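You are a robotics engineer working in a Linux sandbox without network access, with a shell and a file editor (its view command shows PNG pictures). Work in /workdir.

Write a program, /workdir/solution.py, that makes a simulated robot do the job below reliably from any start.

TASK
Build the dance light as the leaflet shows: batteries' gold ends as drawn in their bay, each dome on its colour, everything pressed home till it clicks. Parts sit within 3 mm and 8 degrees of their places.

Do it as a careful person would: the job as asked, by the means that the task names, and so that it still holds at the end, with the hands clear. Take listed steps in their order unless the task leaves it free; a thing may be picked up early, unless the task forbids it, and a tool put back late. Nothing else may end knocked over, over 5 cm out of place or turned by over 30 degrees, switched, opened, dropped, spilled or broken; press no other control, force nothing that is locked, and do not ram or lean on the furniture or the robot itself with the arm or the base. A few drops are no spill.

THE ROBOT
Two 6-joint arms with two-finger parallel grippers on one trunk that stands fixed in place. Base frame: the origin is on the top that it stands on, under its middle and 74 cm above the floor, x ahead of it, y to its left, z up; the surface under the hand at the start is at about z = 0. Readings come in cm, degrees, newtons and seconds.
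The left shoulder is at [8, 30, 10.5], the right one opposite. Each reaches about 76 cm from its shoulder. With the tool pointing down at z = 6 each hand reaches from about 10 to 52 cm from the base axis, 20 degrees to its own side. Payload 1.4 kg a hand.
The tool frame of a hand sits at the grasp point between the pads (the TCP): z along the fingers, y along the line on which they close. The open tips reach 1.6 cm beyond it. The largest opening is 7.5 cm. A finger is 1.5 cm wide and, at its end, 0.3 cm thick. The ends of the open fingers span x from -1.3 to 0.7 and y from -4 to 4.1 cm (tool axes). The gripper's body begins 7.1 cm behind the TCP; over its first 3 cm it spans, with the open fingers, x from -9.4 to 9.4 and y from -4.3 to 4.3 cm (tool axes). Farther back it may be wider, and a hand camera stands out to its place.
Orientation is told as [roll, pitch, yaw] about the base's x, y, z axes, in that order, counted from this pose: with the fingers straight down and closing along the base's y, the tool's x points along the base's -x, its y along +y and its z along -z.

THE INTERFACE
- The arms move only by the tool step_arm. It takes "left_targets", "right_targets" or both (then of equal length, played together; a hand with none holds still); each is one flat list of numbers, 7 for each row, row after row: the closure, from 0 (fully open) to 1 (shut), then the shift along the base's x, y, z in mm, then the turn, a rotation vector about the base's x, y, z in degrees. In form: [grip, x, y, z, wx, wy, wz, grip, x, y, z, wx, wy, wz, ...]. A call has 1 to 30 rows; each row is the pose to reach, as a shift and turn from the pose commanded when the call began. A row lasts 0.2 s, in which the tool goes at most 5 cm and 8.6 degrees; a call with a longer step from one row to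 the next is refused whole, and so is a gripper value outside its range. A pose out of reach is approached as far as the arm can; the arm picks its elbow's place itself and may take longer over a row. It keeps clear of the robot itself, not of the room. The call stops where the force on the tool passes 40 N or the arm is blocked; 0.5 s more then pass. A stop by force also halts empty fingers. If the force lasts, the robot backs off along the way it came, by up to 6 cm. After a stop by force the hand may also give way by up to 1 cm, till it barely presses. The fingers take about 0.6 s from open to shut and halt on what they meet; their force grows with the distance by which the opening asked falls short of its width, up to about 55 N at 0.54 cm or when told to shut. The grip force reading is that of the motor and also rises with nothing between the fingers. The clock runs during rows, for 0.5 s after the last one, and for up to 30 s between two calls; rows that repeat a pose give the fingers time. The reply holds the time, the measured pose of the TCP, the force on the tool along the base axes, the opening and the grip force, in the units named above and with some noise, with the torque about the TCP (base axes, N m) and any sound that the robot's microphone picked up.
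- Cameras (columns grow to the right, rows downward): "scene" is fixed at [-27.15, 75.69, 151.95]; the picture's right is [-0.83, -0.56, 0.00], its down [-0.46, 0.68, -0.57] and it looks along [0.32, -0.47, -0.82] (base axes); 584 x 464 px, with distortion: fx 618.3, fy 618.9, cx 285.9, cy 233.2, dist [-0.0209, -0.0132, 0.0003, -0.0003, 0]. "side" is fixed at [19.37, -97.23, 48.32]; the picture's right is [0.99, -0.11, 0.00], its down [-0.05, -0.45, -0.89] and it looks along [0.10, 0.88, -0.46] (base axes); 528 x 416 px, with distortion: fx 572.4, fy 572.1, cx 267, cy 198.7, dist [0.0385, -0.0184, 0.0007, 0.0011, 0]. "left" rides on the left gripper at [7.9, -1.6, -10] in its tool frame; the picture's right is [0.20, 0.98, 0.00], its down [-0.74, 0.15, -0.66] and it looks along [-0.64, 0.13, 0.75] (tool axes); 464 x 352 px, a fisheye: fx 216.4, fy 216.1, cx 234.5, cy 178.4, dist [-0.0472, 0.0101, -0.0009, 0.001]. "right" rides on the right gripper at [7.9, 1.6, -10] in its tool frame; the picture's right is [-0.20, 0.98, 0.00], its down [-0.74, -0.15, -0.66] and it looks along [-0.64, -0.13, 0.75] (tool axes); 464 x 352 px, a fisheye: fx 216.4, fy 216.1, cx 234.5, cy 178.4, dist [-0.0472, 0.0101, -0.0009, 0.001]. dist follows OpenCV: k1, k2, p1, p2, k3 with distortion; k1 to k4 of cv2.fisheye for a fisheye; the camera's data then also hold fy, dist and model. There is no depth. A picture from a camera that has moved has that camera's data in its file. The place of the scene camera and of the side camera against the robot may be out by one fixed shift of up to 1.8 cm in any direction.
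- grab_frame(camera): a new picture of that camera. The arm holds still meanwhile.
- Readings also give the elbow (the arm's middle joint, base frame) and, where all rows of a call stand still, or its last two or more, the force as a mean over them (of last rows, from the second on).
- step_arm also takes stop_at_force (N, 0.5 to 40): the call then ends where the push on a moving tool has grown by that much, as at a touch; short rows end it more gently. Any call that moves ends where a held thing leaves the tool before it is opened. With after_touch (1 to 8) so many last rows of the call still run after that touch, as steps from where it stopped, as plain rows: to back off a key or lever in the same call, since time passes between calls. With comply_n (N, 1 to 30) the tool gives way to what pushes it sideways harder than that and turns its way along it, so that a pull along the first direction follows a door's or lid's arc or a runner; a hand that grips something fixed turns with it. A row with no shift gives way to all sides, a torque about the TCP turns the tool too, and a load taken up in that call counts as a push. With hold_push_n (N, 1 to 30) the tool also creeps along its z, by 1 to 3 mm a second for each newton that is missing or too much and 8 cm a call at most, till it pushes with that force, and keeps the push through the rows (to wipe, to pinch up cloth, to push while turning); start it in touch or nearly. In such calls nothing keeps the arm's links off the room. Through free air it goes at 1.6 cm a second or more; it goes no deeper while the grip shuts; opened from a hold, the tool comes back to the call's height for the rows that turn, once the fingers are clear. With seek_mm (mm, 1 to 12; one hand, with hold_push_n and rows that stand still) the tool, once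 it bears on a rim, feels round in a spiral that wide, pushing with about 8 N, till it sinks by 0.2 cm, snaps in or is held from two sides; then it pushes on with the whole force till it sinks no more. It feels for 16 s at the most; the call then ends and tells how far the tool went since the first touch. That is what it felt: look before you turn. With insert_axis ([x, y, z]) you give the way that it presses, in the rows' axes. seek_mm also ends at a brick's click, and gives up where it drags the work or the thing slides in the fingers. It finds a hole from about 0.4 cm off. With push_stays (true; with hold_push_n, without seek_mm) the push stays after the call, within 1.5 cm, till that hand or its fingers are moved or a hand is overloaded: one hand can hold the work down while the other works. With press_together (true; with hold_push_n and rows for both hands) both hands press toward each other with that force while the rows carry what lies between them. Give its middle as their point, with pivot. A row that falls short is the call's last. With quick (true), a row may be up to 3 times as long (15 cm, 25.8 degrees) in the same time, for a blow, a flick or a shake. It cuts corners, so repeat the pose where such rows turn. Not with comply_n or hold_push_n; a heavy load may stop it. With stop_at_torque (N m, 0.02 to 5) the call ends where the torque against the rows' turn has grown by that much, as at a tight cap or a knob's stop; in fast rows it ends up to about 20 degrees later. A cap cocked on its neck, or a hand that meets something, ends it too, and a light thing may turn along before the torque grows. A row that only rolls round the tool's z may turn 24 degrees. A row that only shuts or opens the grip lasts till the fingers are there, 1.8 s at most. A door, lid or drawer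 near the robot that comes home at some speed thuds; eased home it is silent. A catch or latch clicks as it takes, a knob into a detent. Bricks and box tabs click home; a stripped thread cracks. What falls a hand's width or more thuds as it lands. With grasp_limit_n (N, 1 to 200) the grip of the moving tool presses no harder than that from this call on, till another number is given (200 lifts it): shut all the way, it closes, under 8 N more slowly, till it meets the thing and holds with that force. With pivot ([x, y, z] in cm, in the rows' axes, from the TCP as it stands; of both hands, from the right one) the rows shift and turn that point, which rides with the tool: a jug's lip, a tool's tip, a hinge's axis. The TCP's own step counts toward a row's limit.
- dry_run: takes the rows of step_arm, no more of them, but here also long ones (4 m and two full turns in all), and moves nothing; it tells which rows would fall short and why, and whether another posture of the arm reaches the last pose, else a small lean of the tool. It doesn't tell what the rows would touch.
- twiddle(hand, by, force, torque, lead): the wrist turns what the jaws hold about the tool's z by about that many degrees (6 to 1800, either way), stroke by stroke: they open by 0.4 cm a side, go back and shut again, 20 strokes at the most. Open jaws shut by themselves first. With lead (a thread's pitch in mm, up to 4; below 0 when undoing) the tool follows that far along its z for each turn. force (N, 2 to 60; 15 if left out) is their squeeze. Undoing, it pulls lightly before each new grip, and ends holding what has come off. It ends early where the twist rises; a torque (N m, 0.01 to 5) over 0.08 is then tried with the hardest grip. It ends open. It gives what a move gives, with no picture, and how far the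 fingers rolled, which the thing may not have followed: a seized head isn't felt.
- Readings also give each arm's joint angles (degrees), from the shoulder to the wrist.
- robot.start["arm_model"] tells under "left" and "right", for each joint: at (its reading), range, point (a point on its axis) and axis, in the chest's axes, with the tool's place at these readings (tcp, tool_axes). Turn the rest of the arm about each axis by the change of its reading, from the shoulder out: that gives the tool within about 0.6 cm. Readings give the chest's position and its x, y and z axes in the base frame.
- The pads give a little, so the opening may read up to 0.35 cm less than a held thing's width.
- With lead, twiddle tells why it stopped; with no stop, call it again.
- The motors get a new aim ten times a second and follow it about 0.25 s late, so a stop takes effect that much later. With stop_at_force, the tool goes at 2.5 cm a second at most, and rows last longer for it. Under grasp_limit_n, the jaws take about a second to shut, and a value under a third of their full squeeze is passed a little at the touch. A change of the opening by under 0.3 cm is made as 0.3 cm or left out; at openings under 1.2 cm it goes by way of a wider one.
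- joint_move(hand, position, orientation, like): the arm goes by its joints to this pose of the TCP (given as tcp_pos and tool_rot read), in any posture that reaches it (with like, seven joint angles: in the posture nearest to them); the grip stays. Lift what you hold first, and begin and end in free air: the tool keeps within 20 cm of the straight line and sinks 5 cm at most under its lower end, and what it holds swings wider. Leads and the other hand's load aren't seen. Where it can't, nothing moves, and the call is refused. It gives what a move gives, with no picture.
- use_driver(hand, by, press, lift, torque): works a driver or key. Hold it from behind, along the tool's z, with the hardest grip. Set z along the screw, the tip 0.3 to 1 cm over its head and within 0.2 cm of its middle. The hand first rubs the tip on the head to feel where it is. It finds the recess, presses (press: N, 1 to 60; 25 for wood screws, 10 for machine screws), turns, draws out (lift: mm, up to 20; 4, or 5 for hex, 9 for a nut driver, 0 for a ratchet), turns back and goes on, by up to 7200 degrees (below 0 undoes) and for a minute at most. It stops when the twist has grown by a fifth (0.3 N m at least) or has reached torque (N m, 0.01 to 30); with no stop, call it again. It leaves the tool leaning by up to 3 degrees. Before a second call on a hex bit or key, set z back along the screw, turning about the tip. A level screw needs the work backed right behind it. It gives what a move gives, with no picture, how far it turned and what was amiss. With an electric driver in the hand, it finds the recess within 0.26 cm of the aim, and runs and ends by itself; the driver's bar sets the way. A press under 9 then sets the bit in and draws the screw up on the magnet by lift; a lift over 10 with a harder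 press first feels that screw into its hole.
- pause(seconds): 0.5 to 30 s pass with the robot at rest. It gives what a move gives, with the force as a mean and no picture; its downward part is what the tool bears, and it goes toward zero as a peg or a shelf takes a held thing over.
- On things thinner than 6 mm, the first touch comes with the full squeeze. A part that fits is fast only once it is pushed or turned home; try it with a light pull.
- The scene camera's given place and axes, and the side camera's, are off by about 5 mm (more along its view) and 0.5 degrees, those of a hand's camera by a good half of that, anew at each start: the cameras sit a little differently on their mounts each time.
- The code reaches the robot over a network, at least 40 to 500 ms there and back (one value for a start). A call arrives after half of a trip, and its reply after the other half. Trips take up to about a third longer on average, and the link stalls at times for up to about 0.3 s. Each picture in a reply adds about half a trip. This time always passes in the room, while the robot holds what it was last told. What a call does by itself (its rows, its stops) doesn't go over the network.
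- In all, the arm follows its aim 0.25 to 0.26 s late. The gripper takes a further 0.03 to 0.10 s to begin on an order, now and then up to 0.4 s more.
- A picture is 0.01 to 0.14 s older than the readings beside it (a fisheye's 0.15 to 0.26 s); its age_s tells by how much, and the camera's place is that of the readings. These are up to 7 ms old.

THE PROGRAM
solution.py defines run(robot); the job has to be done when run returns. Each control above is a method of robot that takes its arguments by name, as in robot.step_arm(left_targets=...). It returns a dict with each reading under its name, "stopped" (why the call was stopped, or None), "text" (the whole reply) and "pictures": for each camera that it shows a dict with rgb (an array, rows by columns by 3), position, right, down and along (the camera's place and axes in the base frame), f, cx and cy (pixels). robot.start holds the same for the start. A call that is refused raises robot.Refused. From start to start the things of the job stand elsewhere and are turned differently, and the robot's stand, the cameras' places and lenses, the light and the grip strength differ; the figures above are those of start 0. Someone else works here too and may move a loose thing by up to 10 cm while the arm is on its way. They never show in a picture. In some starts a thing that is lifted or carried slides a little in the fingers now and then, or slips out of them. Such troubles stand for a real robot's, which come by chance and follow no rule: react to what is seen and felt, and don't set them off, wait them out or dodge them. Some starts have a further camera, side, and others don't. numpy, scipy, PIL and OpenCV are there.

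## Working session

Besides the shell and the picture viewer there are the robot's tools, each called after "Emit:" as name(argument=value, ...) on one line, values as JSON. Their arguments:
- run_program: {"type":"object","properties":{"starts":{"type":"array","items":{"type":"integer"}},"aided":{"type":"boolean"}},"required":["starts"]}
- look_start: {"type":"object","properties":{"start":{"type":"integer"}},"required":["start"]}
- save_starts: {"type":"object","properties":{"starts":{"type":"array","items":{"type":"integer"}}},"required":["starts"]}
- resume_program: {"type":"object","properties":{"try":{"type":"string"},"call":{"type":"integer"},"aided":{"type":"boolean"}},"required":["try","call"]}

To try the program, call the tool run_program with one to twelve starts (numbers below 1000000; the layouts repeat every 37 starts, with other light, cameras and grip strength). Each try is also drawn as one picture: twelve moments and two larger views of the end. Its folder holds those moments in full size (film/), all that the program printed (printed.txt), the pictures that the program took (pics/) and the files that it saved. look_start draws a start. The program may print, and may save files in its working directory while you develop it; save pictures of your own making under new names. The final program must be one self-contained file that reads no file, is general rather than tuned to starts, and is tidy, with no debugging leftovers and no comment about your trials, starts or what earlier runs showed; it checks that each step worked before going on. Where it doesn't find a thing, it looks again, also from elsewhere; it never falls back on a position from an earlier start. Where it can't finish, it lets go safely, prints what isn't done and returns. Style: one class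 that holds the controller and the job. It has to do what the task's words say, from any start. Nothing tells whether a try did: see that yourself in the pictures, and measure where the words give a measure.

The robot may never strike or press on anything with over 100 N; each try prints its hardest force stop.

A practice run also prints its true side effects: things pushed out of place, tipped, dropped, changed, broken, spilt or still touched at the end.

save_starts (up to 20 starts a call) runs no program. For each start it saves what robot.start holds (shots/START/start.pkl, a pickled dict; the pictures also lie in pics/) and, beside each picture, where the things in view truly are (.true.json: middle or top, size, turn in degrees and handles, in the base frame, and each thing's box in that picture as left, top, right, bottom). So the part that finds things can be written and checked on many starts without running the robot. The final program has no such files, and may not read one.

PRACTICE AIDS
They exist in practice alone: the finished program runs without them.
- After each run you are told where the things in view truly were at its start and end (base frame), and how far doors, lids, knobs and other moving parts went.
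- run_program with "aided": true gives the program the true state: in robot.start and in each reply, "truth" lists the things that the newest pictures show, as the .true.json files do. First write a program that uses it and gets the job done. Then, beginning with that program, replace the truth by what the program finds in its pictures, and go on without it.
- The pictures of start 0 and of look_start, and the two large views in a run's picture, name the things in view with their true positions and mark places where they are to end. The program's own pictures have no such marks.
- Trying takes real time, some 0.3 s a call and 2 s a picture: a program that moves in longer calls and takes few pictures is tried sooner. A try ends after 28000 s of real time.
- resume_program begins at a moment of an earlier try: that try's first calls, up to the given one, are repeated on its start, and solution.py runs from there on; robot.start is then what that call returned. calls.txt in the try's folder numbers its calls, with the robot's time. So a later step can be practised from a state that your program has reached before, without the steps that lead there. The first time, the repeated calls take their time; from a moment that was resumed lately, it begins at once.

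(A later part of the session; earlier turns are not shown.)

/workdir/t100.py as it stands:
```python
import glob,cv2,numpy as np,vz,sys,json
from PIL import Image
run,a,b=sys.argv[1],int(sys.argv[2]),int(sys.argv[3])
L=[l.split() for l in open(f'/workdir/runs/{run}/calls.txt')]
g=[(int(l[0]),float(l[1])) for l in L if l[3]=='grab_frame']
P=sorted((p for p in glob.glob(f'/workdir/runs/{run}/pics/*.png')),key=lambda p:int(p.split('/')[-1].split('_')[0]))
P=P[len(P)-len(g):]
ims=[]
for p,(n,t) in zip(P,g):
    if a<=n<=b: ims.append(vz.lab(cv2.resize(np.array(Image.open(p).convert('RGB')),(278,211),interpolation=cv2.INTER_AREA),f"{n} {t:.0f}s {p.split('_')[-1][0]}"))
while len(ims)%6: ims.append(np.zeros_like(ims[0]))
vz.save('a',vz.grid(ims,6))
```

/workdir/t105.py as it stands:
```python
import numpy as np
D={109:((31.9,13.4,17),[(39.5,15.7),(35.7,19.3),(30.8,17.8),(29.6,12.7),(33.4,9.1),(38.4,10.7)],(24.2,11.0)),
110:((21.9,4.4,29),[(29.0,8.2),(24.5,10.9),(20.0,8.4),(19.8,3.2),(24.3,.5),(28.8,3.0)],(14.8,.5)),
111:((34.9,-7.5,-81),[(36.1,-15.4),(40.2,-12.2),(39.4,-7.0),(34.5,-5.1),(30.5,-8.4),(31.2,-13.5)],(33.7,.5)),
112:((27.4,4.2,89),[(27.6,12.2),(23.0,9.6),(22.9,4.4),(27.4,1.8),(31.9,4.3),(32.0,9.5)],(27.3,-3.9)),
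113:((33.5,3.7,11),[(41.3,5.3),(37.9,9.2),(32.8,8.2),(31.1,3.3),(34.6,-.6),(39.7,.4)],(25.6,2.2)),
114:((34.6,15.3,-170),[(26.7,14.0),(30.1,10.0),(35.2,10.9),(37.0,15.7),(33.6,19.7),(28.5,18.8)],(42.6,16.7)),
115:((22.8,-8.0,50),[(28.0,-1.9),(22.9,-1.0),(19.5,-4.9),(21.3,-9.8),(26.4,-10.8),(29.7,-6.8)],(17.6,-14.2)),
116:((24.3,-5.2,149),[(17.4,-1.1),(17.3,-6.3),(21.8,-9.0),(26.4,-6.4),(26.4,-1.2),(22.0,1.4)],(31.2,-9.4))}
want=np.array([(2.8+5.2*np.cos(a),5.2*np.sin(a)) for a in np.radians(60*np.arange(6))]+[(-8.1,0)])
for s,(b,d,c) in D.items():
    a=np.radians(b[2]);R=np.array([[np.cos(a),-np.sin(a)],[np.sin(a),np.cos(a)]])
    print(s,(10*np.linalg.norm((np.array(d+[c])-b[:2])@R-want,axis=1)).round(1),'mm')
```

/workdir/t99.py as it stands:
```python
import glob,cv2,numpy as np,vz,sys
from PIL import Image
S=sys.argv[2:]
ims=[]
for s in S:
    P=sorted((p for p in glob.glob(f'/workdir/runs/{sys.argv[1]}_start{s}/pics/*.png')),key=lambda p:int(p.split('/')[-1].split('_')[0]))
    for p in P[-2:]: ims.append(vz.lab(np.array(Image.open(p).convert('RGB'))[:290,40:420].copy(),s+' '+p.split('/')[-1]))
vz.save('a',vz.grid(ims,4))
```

View /workdir/runs/046_start112/film.png

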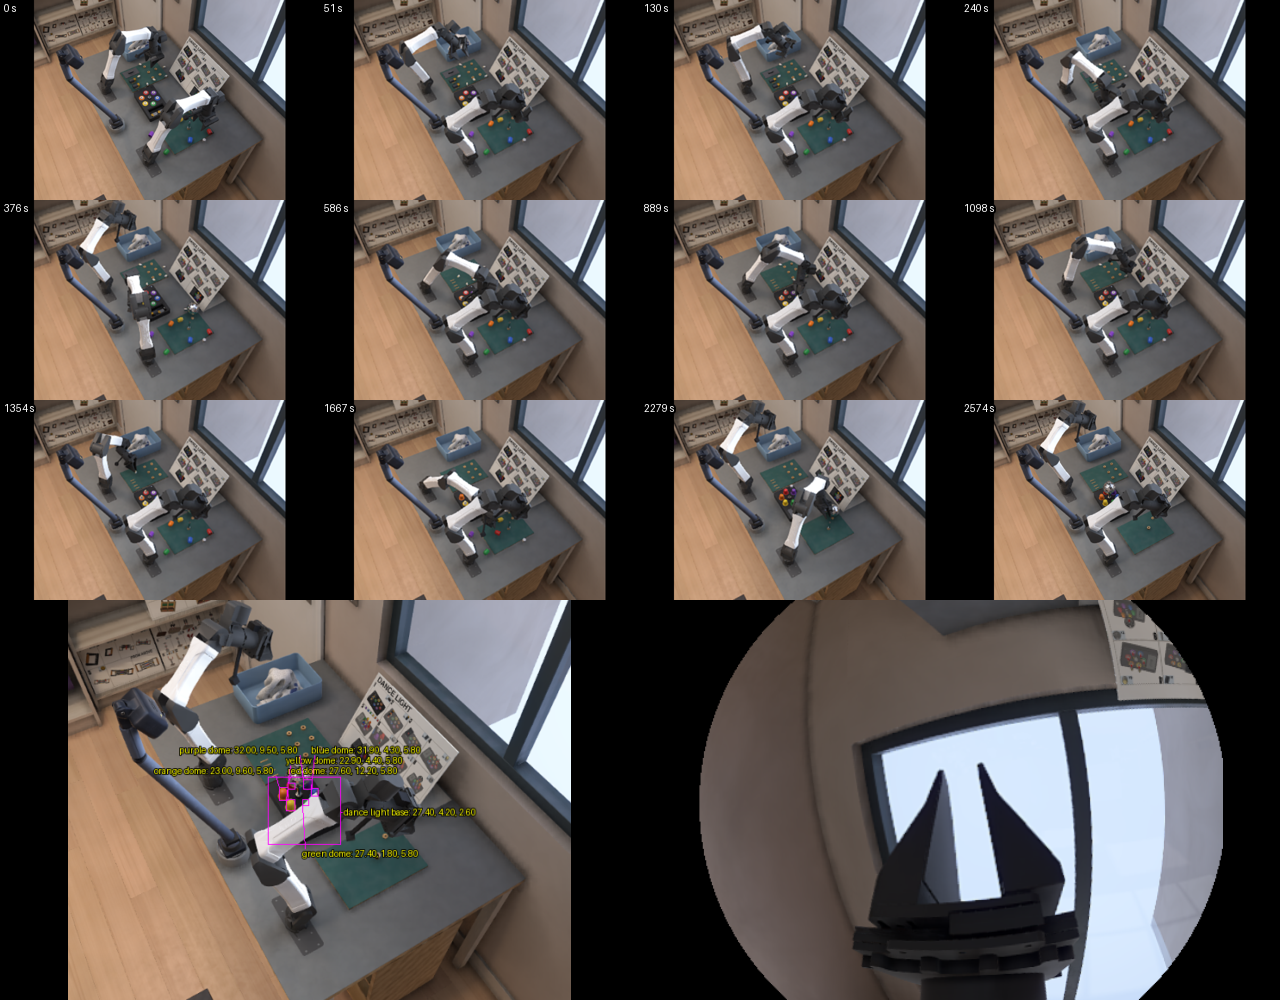

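View /workdir/v/s109.png

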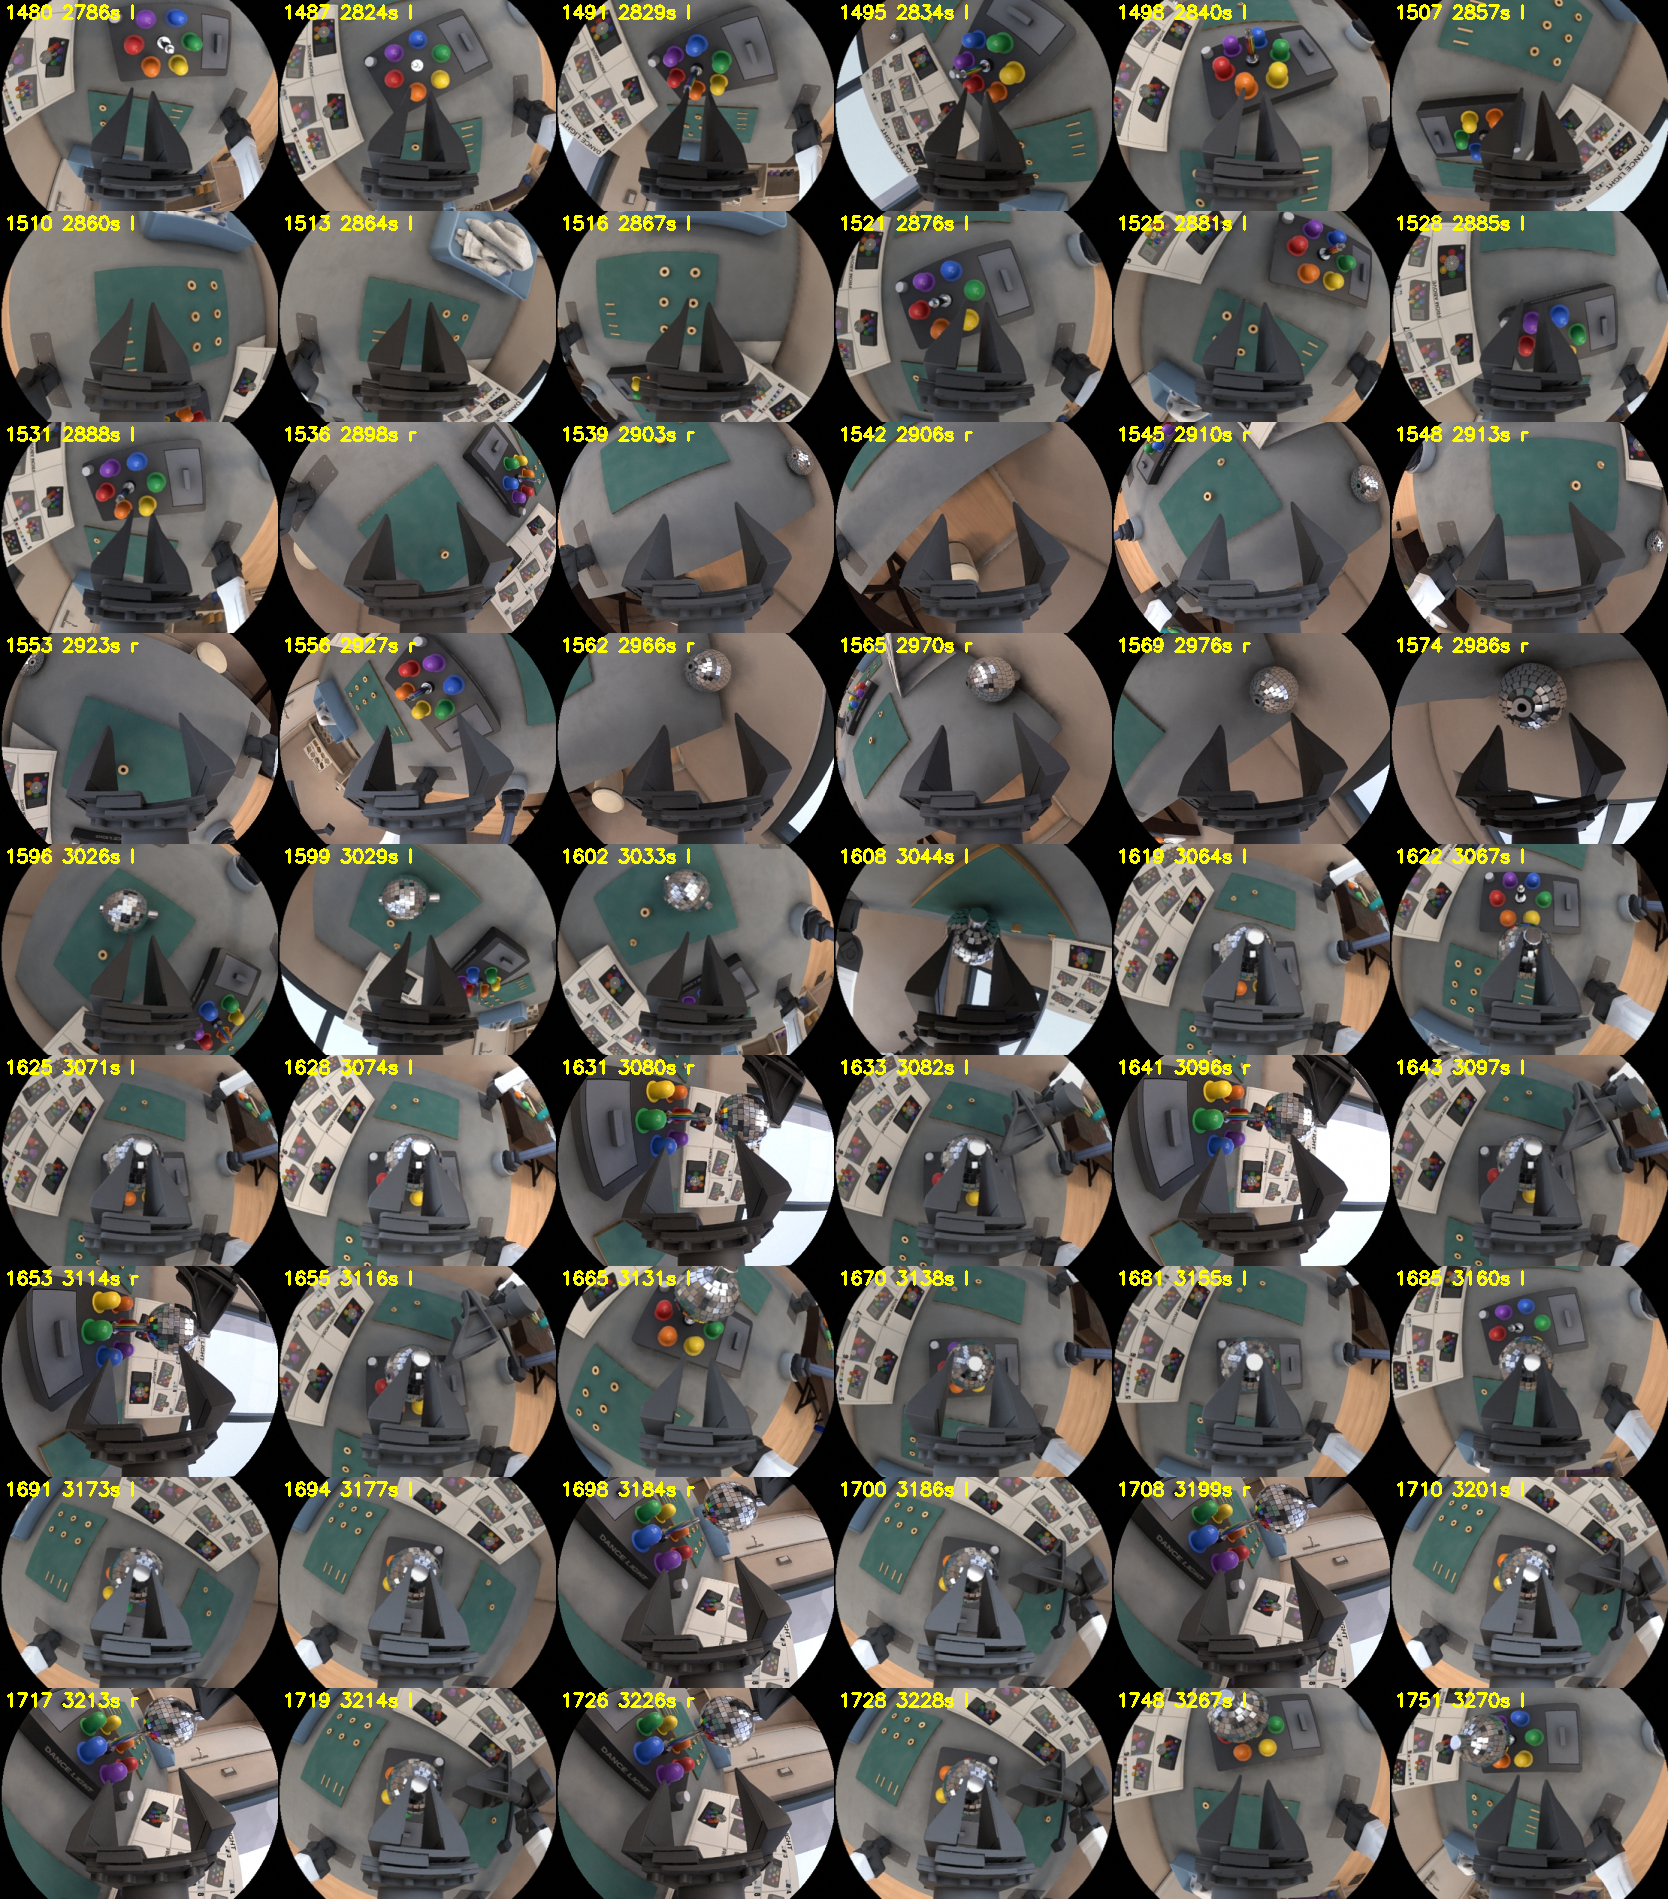

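```bash
cd /workdir && python3 t100.py 046_start112 1230 1478 && cp v/a.png v/s112.png
```

```text
(no output)
```

```bash
cd /workdir && python3 t100.py 046_start109 1290 1480 && cp v/a.png v/s109b.png
```

```text
(no output)
```

View /workdir/v/s112.png

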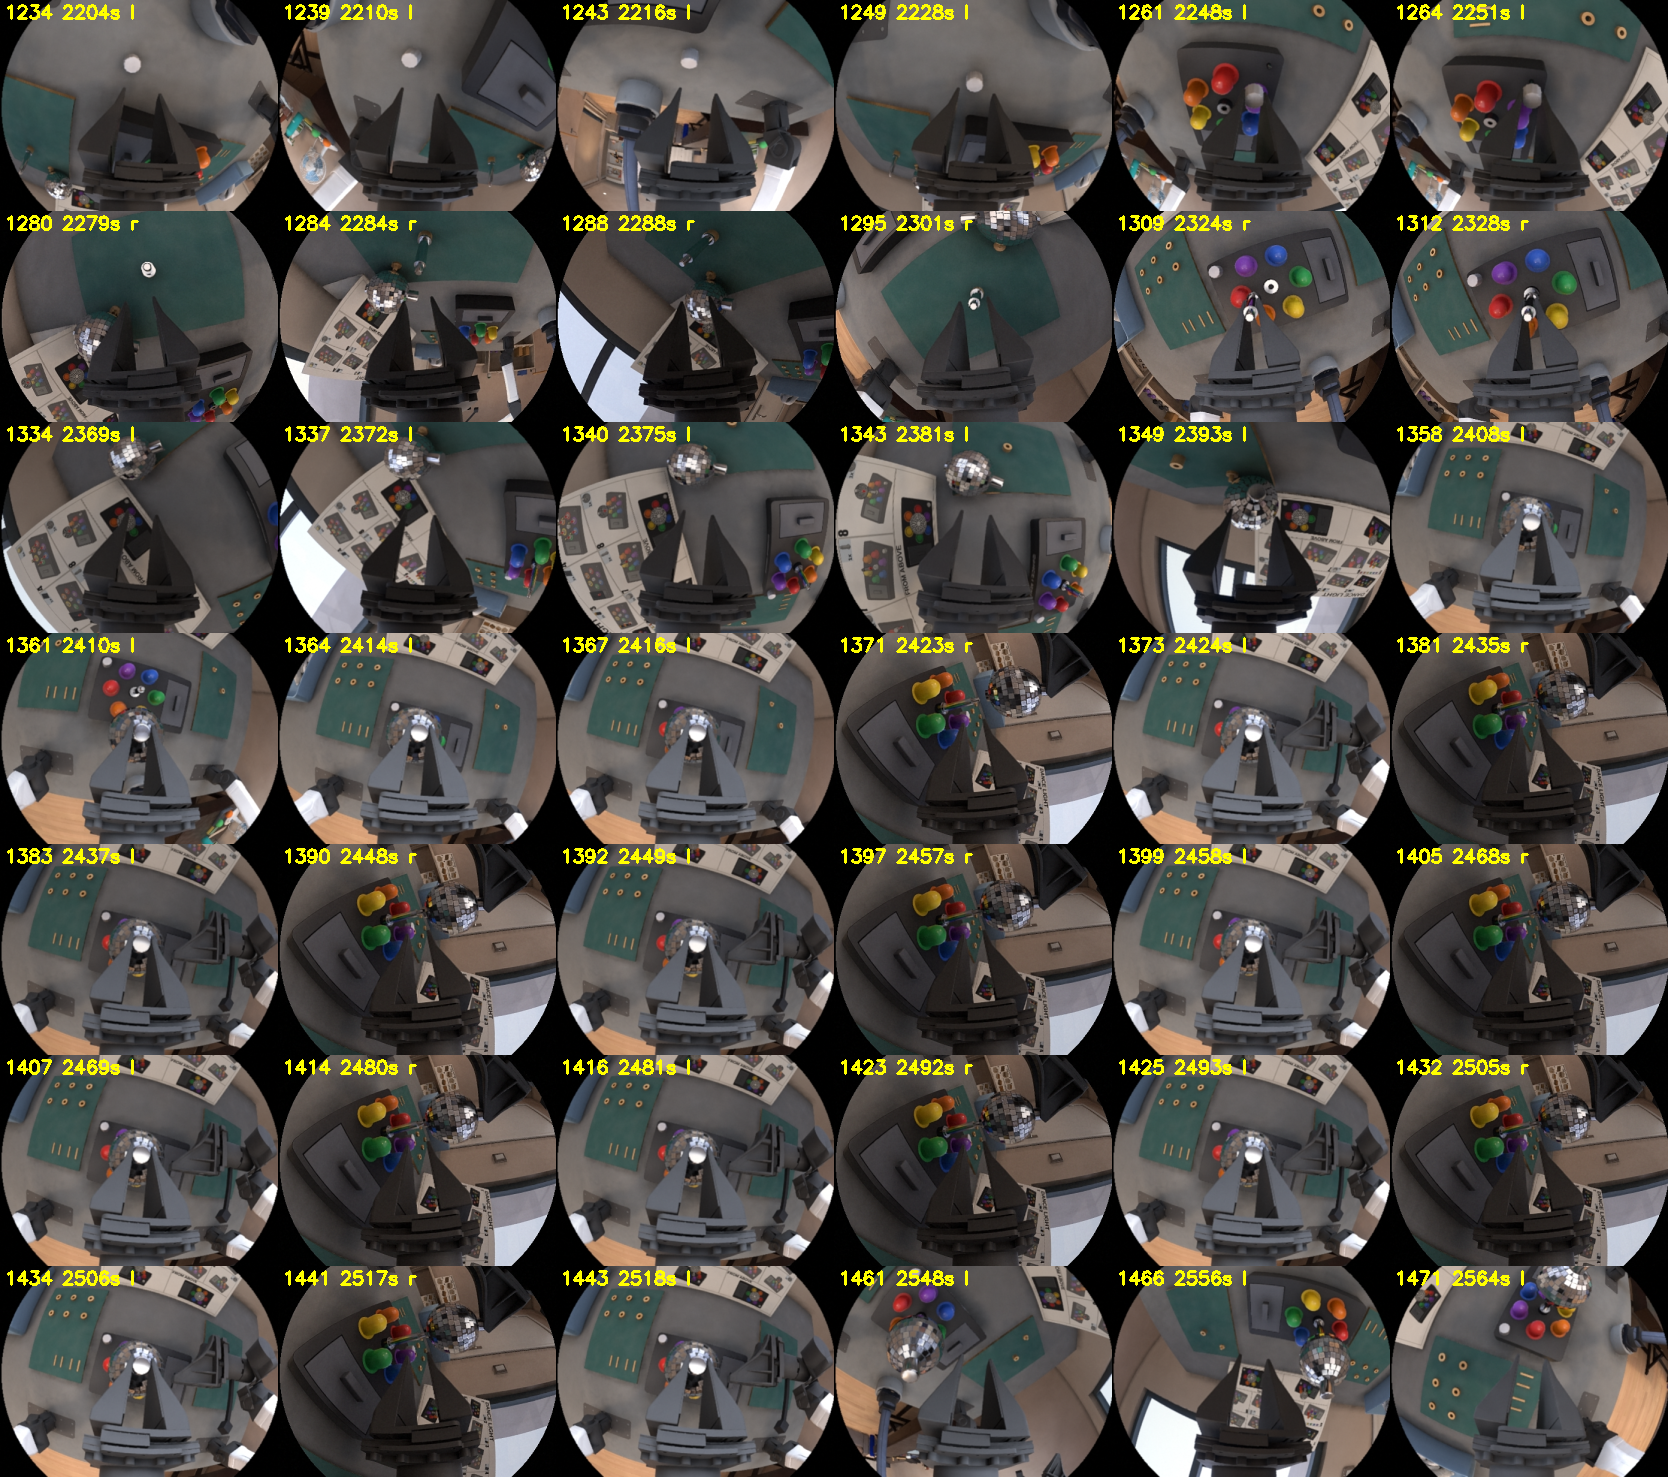

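View /workdir/v/s109b.png

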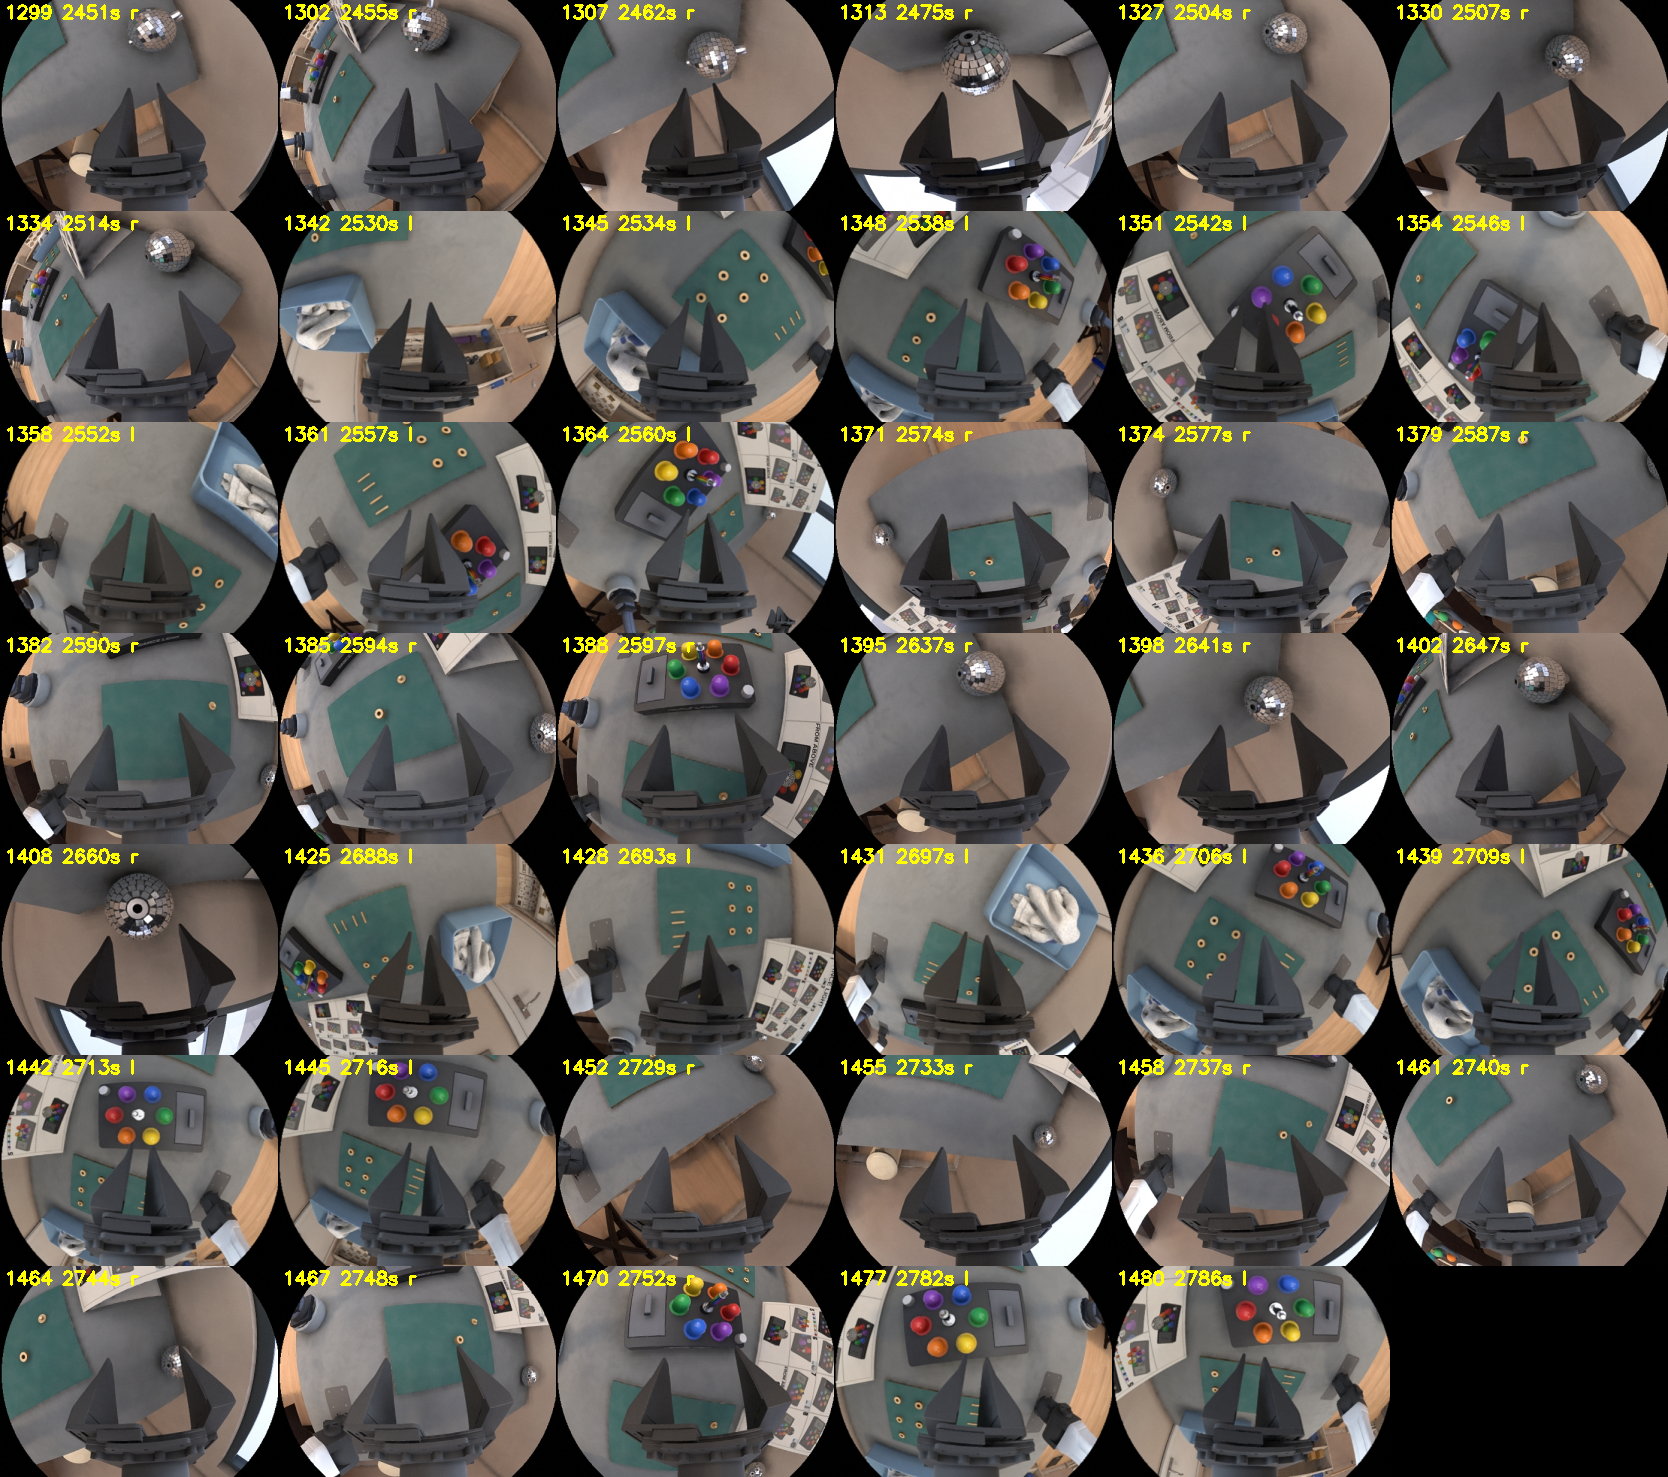

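```bash
cd /workdir && python3 t100.py 046_start112 1010 1234 && cp v/a.png v/s112b.png
```

```text
(no output)
```

View /workdir/v/s112b.png

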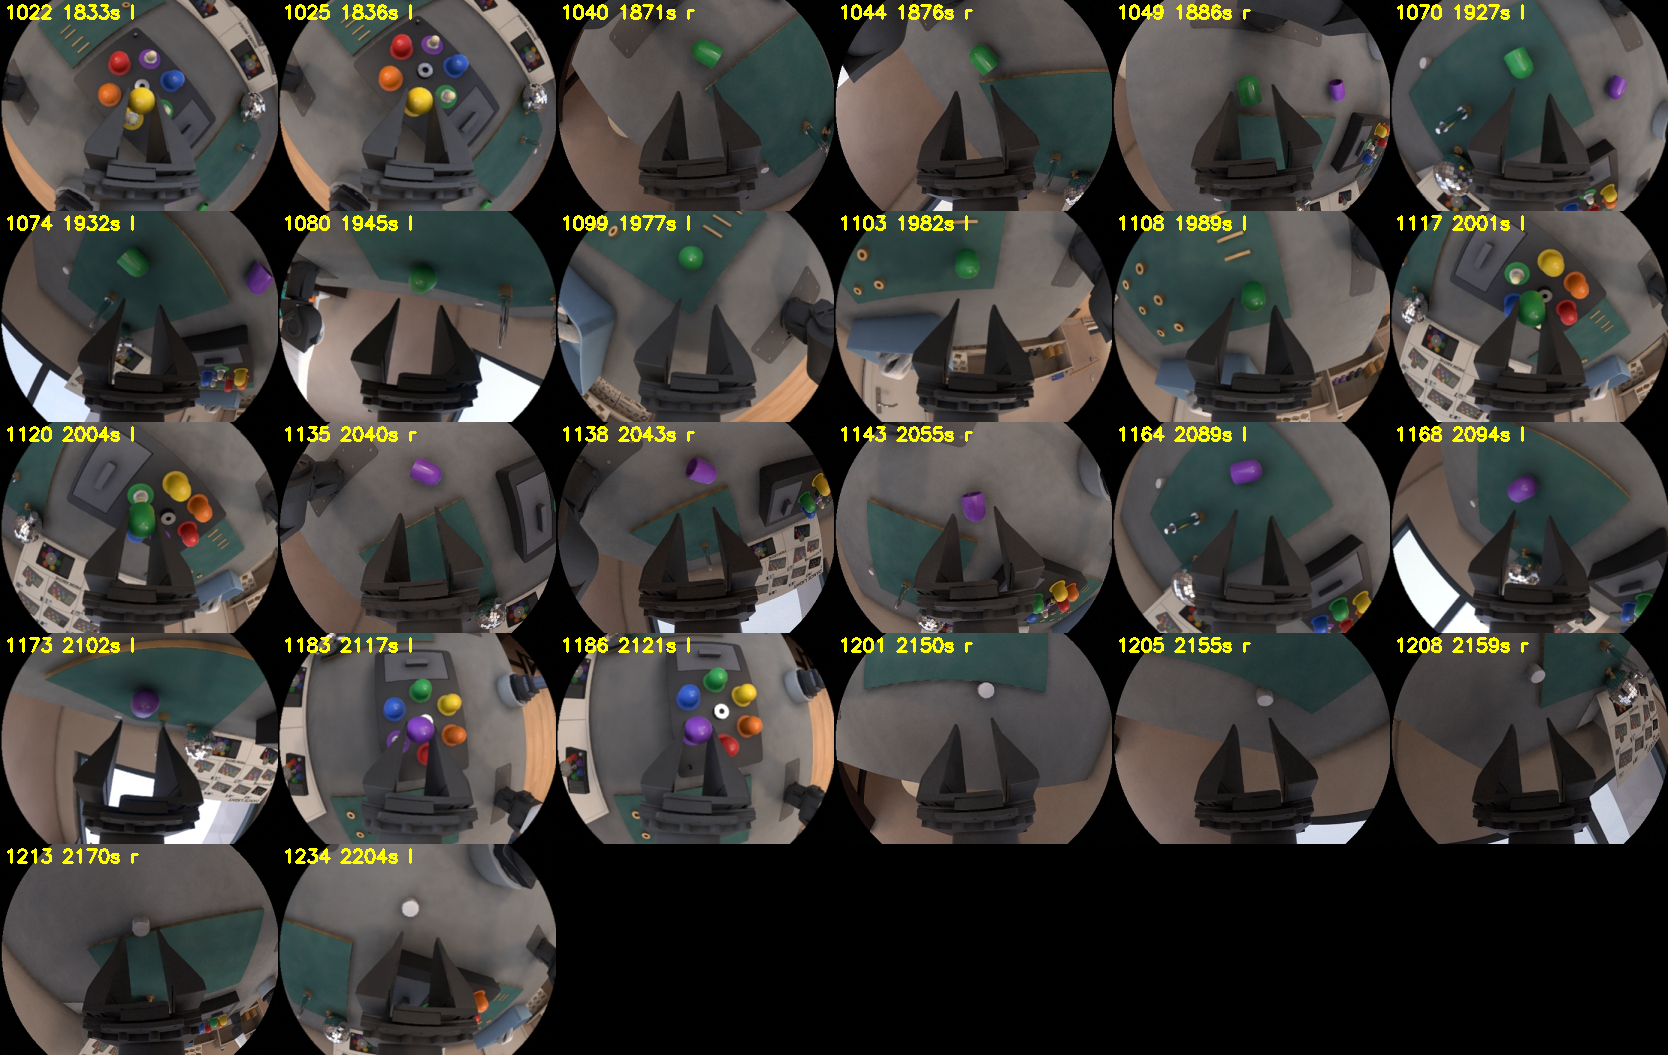

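Emit:
run_program(starts=[117,118,119,120])

```text
start 117: the program ran to its end; ended at 2201 s after 1322 calls; force stops 0; side effects: none; picture: runs/047_start117/film.png
truly, at the start (base frame, cm): dance light base middle [28.8, 8.8, 2.6], turned -91.0 degrees; battery middle [20.5, 33.2, 2.1], turned -90.0 degrees; battery middle [20.5, 27.6, 2.1], turned -90.0 degrees; battery cover middle [23.0, 41.0, 1.7], turned -90.0 degrees; led bulb middle [32.7, 27.7, 1.5], turned -152.0 degrees; led bulb middle [49.7, 30.5, 0.7], turned 163.0 degrees; led bulb middle [25.2, 25.7, 1.5], turned -157.0 degrees; led bulb middle [36.1, 40.5, 1.5], turned 162.0 degrees; led bulb middle [39.3, 26.1, 1.5], turned -98.0 degrees; led bulb middle [43.4, 36.7, 1.5], turned -84.0 degrees; red dome middle [28.6, -20.5, 2.2], turned -87.0 degrees; orange dome middle [24.1, -22.1, 2.2], turned 3.0 degrees; yellow dome middle [34.7, -29.2, 2.2], turned -163.0 degrees; green dome middle [25.7, -14.7, 2.2], turned -51.0 degrees; blue dome middle [16.0, -3.1, 1.4], turned 149.0 degrees; purple dome middle [13.5, -17.7, 1.4], turned 125.0 degrees
truly, at the end (base frame, cm): dance light base middle [28.8, 8.8, 2.6], turned -91.0 degrees; battery middle [31.5, 16.8, 2.1], turned -91.0 degrees; battery middle [26.5, 16.9, 2.1], turned -92.0 degrees; battery cover middle [29.0, 16.9, 4.5], turned -92.0 degrees; led bulb middle [33.2, 3.3, 5.3], turned -87.0 degrees; led bulb middle [33.3, 8.5, 5.3], turned 142.0 degrees; led bulb middle [24.2, 3.5, 5.3], turned 132.0 degrees; led bulb middle [28.9, 11.2, 5.3], turned -169.0 degrees; led bulb middle [24.3, 8.7, 5.3], turned 46.0 degrees; led bulb middle [28.6, 0.8, 5.3], turned 59.0 degrees; red dome middle [28.6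, 0.8, 5.8], turned -34.0 degrees; orange dome middle [33.2, 3.3, 5.8], turned -29.0 degrees; yellow dome middle [33.3, 8.5, 5.8], turned 2.0 degrees; green dome middle [28.9, 11.2, 5.8], turned 102.0 degrees; blue dome middle [24.3, 8.7, 5.8], turned -152.0 degrees; purple dome middle [24.2, 3.5, 5.8], turned 144.0 degrees
The dance light is built.

start 118: the program ran to its end; ended at 2559 s after 1396 calls; force stops 0; side effects: none; picture: runs/047_start118/film.png
truly, at the start (base frame, cm): dance light base middle [34.0, 7.4, 2.6], turned -11.0 degrees; battery middle [25.5, 28.2, 2.1], turned -90.0 degrees; battery middle [25.5, 22.6, 2.1], turned -90.0 degrees; battery cover middle [28.0, 36.0, 1.7], turned -90.0 degrees; led bulb middle [40.2, 26.2, 1.5], turned -74.0 degrees; led bulb middle [50.8, 41.3, 0.7], turned -68.0 degrees; led bulb middle [31.0, 21.7, 1.5], turned 125.0 degrees; led bulb middle [29.4, 43.4, 0.7], turned -29.0 degrees; led bulb middle [34.0, 23.3, 1.5], turned 35.0 degrees; led bulb middle [36.9, 28.5, 1.5], turned 88.0 degrees; red dome middle [37.6, -41.0, 1.4], turned 76.0 degrees; orange dome middle [16.4, -22.7, 1.4], turned -171.0 degrees; yellow dome middle [48.1, -31.3, 2.2], turned -68.0 degrees; green dome middle [24.5, -25.0, 2.2], turned -119.0 degrees; blue dome middle [32.4, -14.0, 2.2], turned -172.0 degrees; purple dome middle [18.6, -17.1, 1.4], turned -4.0 degrees
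truly, at the end (base frame, cm): dance light base middle [33.9, 7.4, 2.6], turned -11.0 degrees; battery middle [25.5, 6.5, 2.1], turned -10.0 degrees; battery middle [26.5, 11.4, 2.1], turned -12.0 degrees; battery cover middle [26.0, 9.0, 4.5], turned 169.0 degrees; led bulb middle [41.8, 5.9, 5.3], turned 72.0 degrees; led bulb middle [35.0, 11.8, 5.3], turned 47.0 degrees; led bulb middle [40.1, 10.8, 5.3], turned 35.0 degrees; led bulb middle [31.6, 7.9, 5.3], turned -37.0 degrees; red dome middle [41.8, 5.9, 5.8], turned 55.0 degrees; orange dome middle [40.1, 10.8, 5.8], turned 56.0 degrees; yellow dome middle [35.0, 11.8, 5.8], turned 74.0 degrees; green dome middle [31.6, 7.9, 5.8], turned 134.0 degrees; blue dome middle [33.3, 3.0, 5.8], turned -58.0 degrees; purple dome middle [38.4, 2.0, 5.8], turned -88.0 degrees; speed wheel middle [43.0, 0.0, 4.9], turned -147.0 degrees; ball spindle middle [36.7, 6.9, 7.9], turned -44.0 degrees
The dance light is built.

start 119: the program ran to its end; ended at 2581 s after 1332 calls; force stops 0; side effects: none; picture: runs/047_start119/film.png
truly, at the start (base frame, cm): dance light base middle [24.7, 3.7, 2.6], turned -73.0 degrees; battery middle [25.5, 28.2, 2.1], turned -90.0 degrees; battery middle [25.5, 22.6, 2.1], turned -90.0 degrees; battery cover middle [26.5, 39.1, 1.7], turned -156.0 degrees; led bulb middle [31.5, 24.5, 1.5], turned 128.0 degrees; led bulb middle [45.5, 42.0, 0.7], turned 146.0 degrees; led bulb middle [40.1, 44.3, 0.7], turned 54.0 degrees; led bulb middle [34.5, 27.8, 1.5], turned -162.0 degrees; led bulb middle [42.3, 31.0, 1.5], turned 114.0 degrees; led bulb middle [30.7, 29.1, 1.5], turned 82.0 degrees; red dome middle [44.9, -43.2, 1.4], turned -56.0 degrees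; orange dome middle [18.7, -15.8, 1.4], turned 80.0 degrees; yellow dome middle [49.4, -31.0, 2.2], turned -95.0 degrees; green dome middle [16.4, -29.3, 1.4], turned 143.0 degrees; blue dome middle [35.3, -17.0, 2.2], turned -134.0 degrees; purple dome middle [24.4, -17.7, 2.2], turned -58.0 degrees
truly, at the end (base frame, cm): dance light base middle [17.8, 1.6, 2.6], turned -75.0 degrees; battery middle [18.2, 10.1, 2.1], turned -75.0 degrees; battery middle [13.3, 8.8, 2.1], turned -76.0 degrees; battery cover middle [15.7, 9.5, 4.5], turned 105.0 degrees; led bulb middle [17.2, 4.0, 5.3], turned 15.0 degrees; led bulb middle [22.2, 2.6, 5.3], turned 117.0 degrees; led bulb middle [13.5, 0.3, 5.3], turned -159.0 degrees; led bulb middle [14.8, -4.7, 5.3], turned -155.0 degrees; led bulb middle [23.5, -2.4, 5.3], turned 47.0 degrees; led bulb middle [19.8, -6.1, 5.3], turned 166.0 degrees; red dome middle [19.8, -6.1, 5.8], turned 8.0 degrees; orange dome middle [23.5, -2.4, 5.8], turned -51.0 degrees; yellow dome middle [22.2, 2.6, 5.8], turned 50.0 degrees; green dome middle [17.2, 4.0, 5.8], turned 80.0 degrees; blue dome middle [13.5, 0.3, 5.8], turned 148.0 degrees; purple dome middle [14.8, -4.7, 5.8], turned 88.0 degrees
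Setback: the bulb is not where it was seen
Setback: there is no way to take the bulb
Setback: there is no way to take the dome
Setback: there is no way to take the dome
Setback: there is no way to take the dome
The dance light is built.

start 120: the program ran to its end; ended at 2624 s after 1547 calls; force stops 0; side effects: none; picture: runs/047_start120/film.png
truly, at the start (base frame, cm): dance light base middle [31.0, 7.9, 2.6], turned 126.0 degrees; battery middle [25.5, 33.2, 2.1], turned -90.0 degrees; battery middle [25.5, 27.6, 2.1], turned -90.0 degrees; battery cover middle [28.0, 41.0, 1.7], turned -90.0 degrees; led bulb middle [51.7, 23.3, 0.7], turned 10.0 degrees; led bulb middle [46.8, 25.3, 1.5], turned -124.0 degrees; led bulb middle [41.1, 46.7, 0.7], turned -85.0 degrees; led bulb middle [35.7, 44.0, 1.5], turned 158.0 degrees; led bulb middle [38.7, 26.7, 1.5], turned 42.0 degrees; led bulb middle [33.1, 29.7, 1.5], turned -177.0 degrees; red dome middle [32.6, -14.5, 2.2], turned -67.0 degrees; yellow dome middle [46.2, -25.1, 2.2], turned 152.0 degrees; blue dome middle [55.2, -39.4, 1.4], turned -56.0 degrees; purple dome middle [18.0, -24.2, 1.4], turned 66.0 degrees; speed wheel middle [41.1, -22.6, 1.7], turned 155.0 degrees; ball spindle middle [38.0, -19.0, 4.7], turned -90.0 degrees
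truly, at the end (base frame, cm): dance light base middle [31.0, 7.9, 2.6], turned 126.0 degrees; battery middle [33.7, -0.2, 2.1], turned 126.0 degrees; battery middle [37.8, 2.8, 2.1], turned 126.0 degrees; battery cover middle [35.7, 1.3, 4.5], turned 125.0 degrees; led bulb middle [32.4, 5.9, 5.3], turned -43.0 degrees; led bulb middle [27.2, 5.4, 5.3], turned -152.0 degrees; led bulb middle [34.5, 10.7, 5.3], turned 176.0 degrees; led bulb middle [26.3, 14.4, 5.3], turned 132.0 degrees; led bulb middle [24.2, 9.6, 5.3], turned 57.0 degrees; led bulb middle [31.5, 14.9, 5.3], turned 46.0 degrees; red dome middle [26.3, 14.4, 5.8], turned 76.0 degrees; orange dome middle [24.2, 9.6, 5.8], turned 54.0 degrees; yellow dome middle [27.2, 5.4, 5.8], turned -176.0 degrees; green dome middle [32.4, 5.9, 5.8], turned -136.0 degrees; blue dome middle [34.5, 10.7, 5.8], turned 171.0 degrees; purple dome middle [31.5, 14.9, 5.8], turned 46.0 degrees
Setback: the fingers missed the bulb
Setback: the bulb is not where it was seen
Setback: the fingers missed the ball
Setback: the ball is not where it was seen
Setback: the fingers missed the ball
The dance light is built.
```

```bash
cd /workdir && python3 t99.py 047 117 118 119 120 && cp v/a.png v/end_c.png && python3 t100.py 047_start119 1 170 && cp v/a.png v/s119.png; cmp solution.py final_046.py && cmp solution.py runs/047_start120/solution.py && echo same; sed -i 's/^D={.*/D={117:((28.8,8.8,-91),[(28.6,.8),(33.2,3.3),(33.3,8.5),(28.9,11.2),(24.3,8.7),(24.2,3.5)],(29.0,16.9)),118:((33.9,7.4,-11),[(41.8,5.9),(40.1,10.8),(35.0,11.8),(31.6,7.9),(33.3,3.0),(38.4,2.0)],(26.0,9.0)),119:((17.8,1.6,-75),[(19.8,-6.1),(23.5,-2.4),(22.2,2.6),(17.2,4.0),(13.5,.3),(14.8,-4.7)],(15.7,9.5)),120:((31.0,7.9,126),[(26.3,14.4),(24.2,9.6),(27.2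,5.4),(32.4,5.9),(34.5,10.7),(31.5,14.9)],(35.7,1.3)),/' t105.py && python3 t105.py | head -4
```

```text
same
117 [0.6 0.2 0.2 0.6 0.2 0.2 0.6] mm
118 [0.5 0.4 0.5 0.7 0.9 0.8 0.7] mm
119 [0.8 0.7 0.3 0.8 0.6 0.9 0.8] mm
120 [0.3 0.3 0.4 0.6 0.3 0.3 0.8] mm
```

View /workdir/runs/047_start119/film.png

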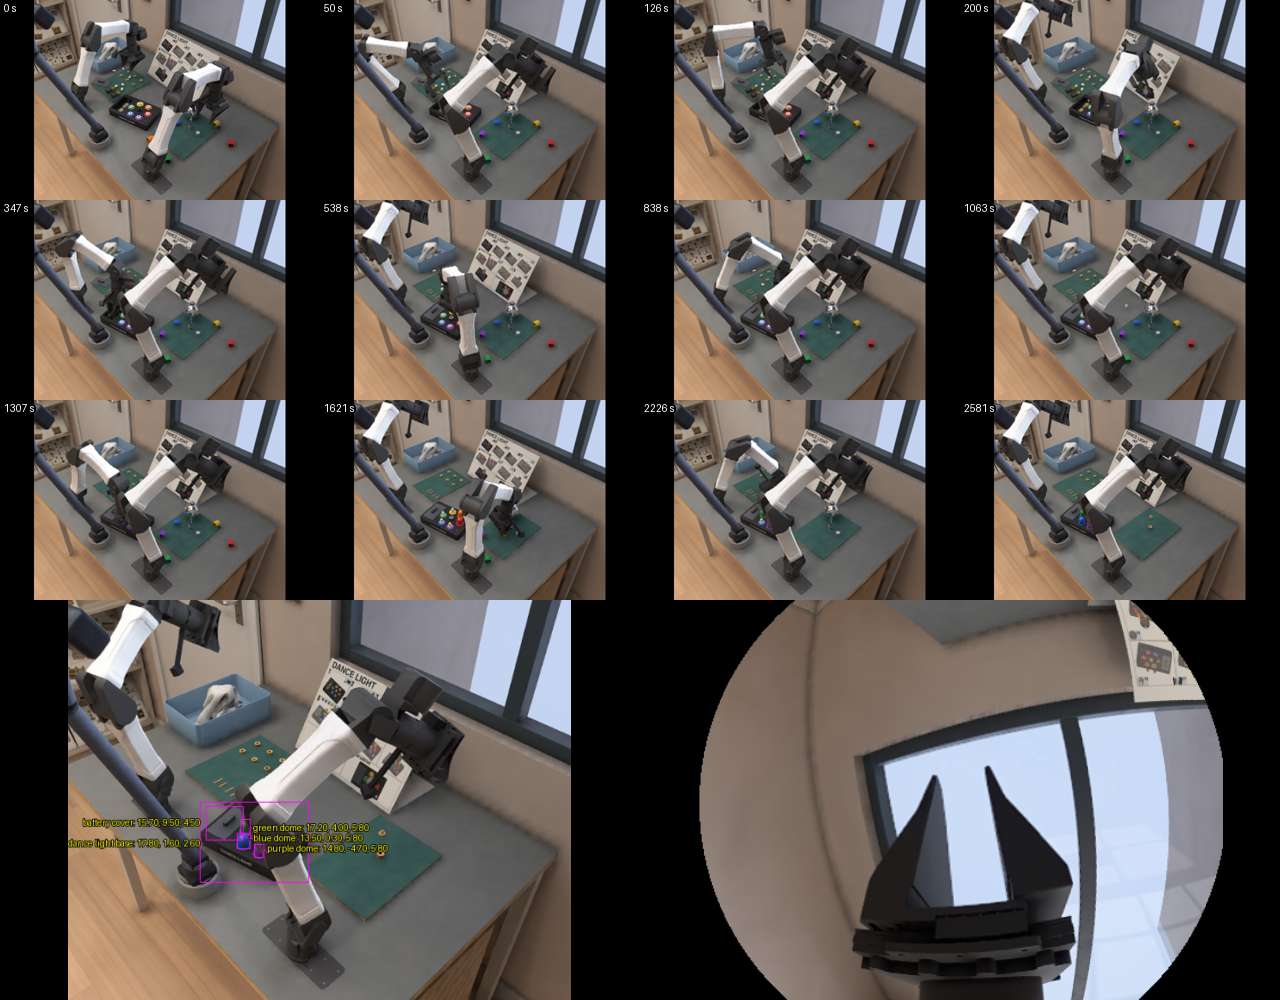

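```bash
cd /workdir && awk '$2>180 && $2<400' runs/047_start119/calls.txt | sed -n '1p;$p'; a=$(awk '$2>170{print $1;exit}' runs/047_start119/calls.txt); b=$(awk '$2>420{print $1;exit}' runs/047_start119/calls.txt); python3 t100.py 047_start119 $a $b && cp v/a.png v/s119.png
```

```text
107 180.3 s step_arm
221 398.2 s grab_frame
```

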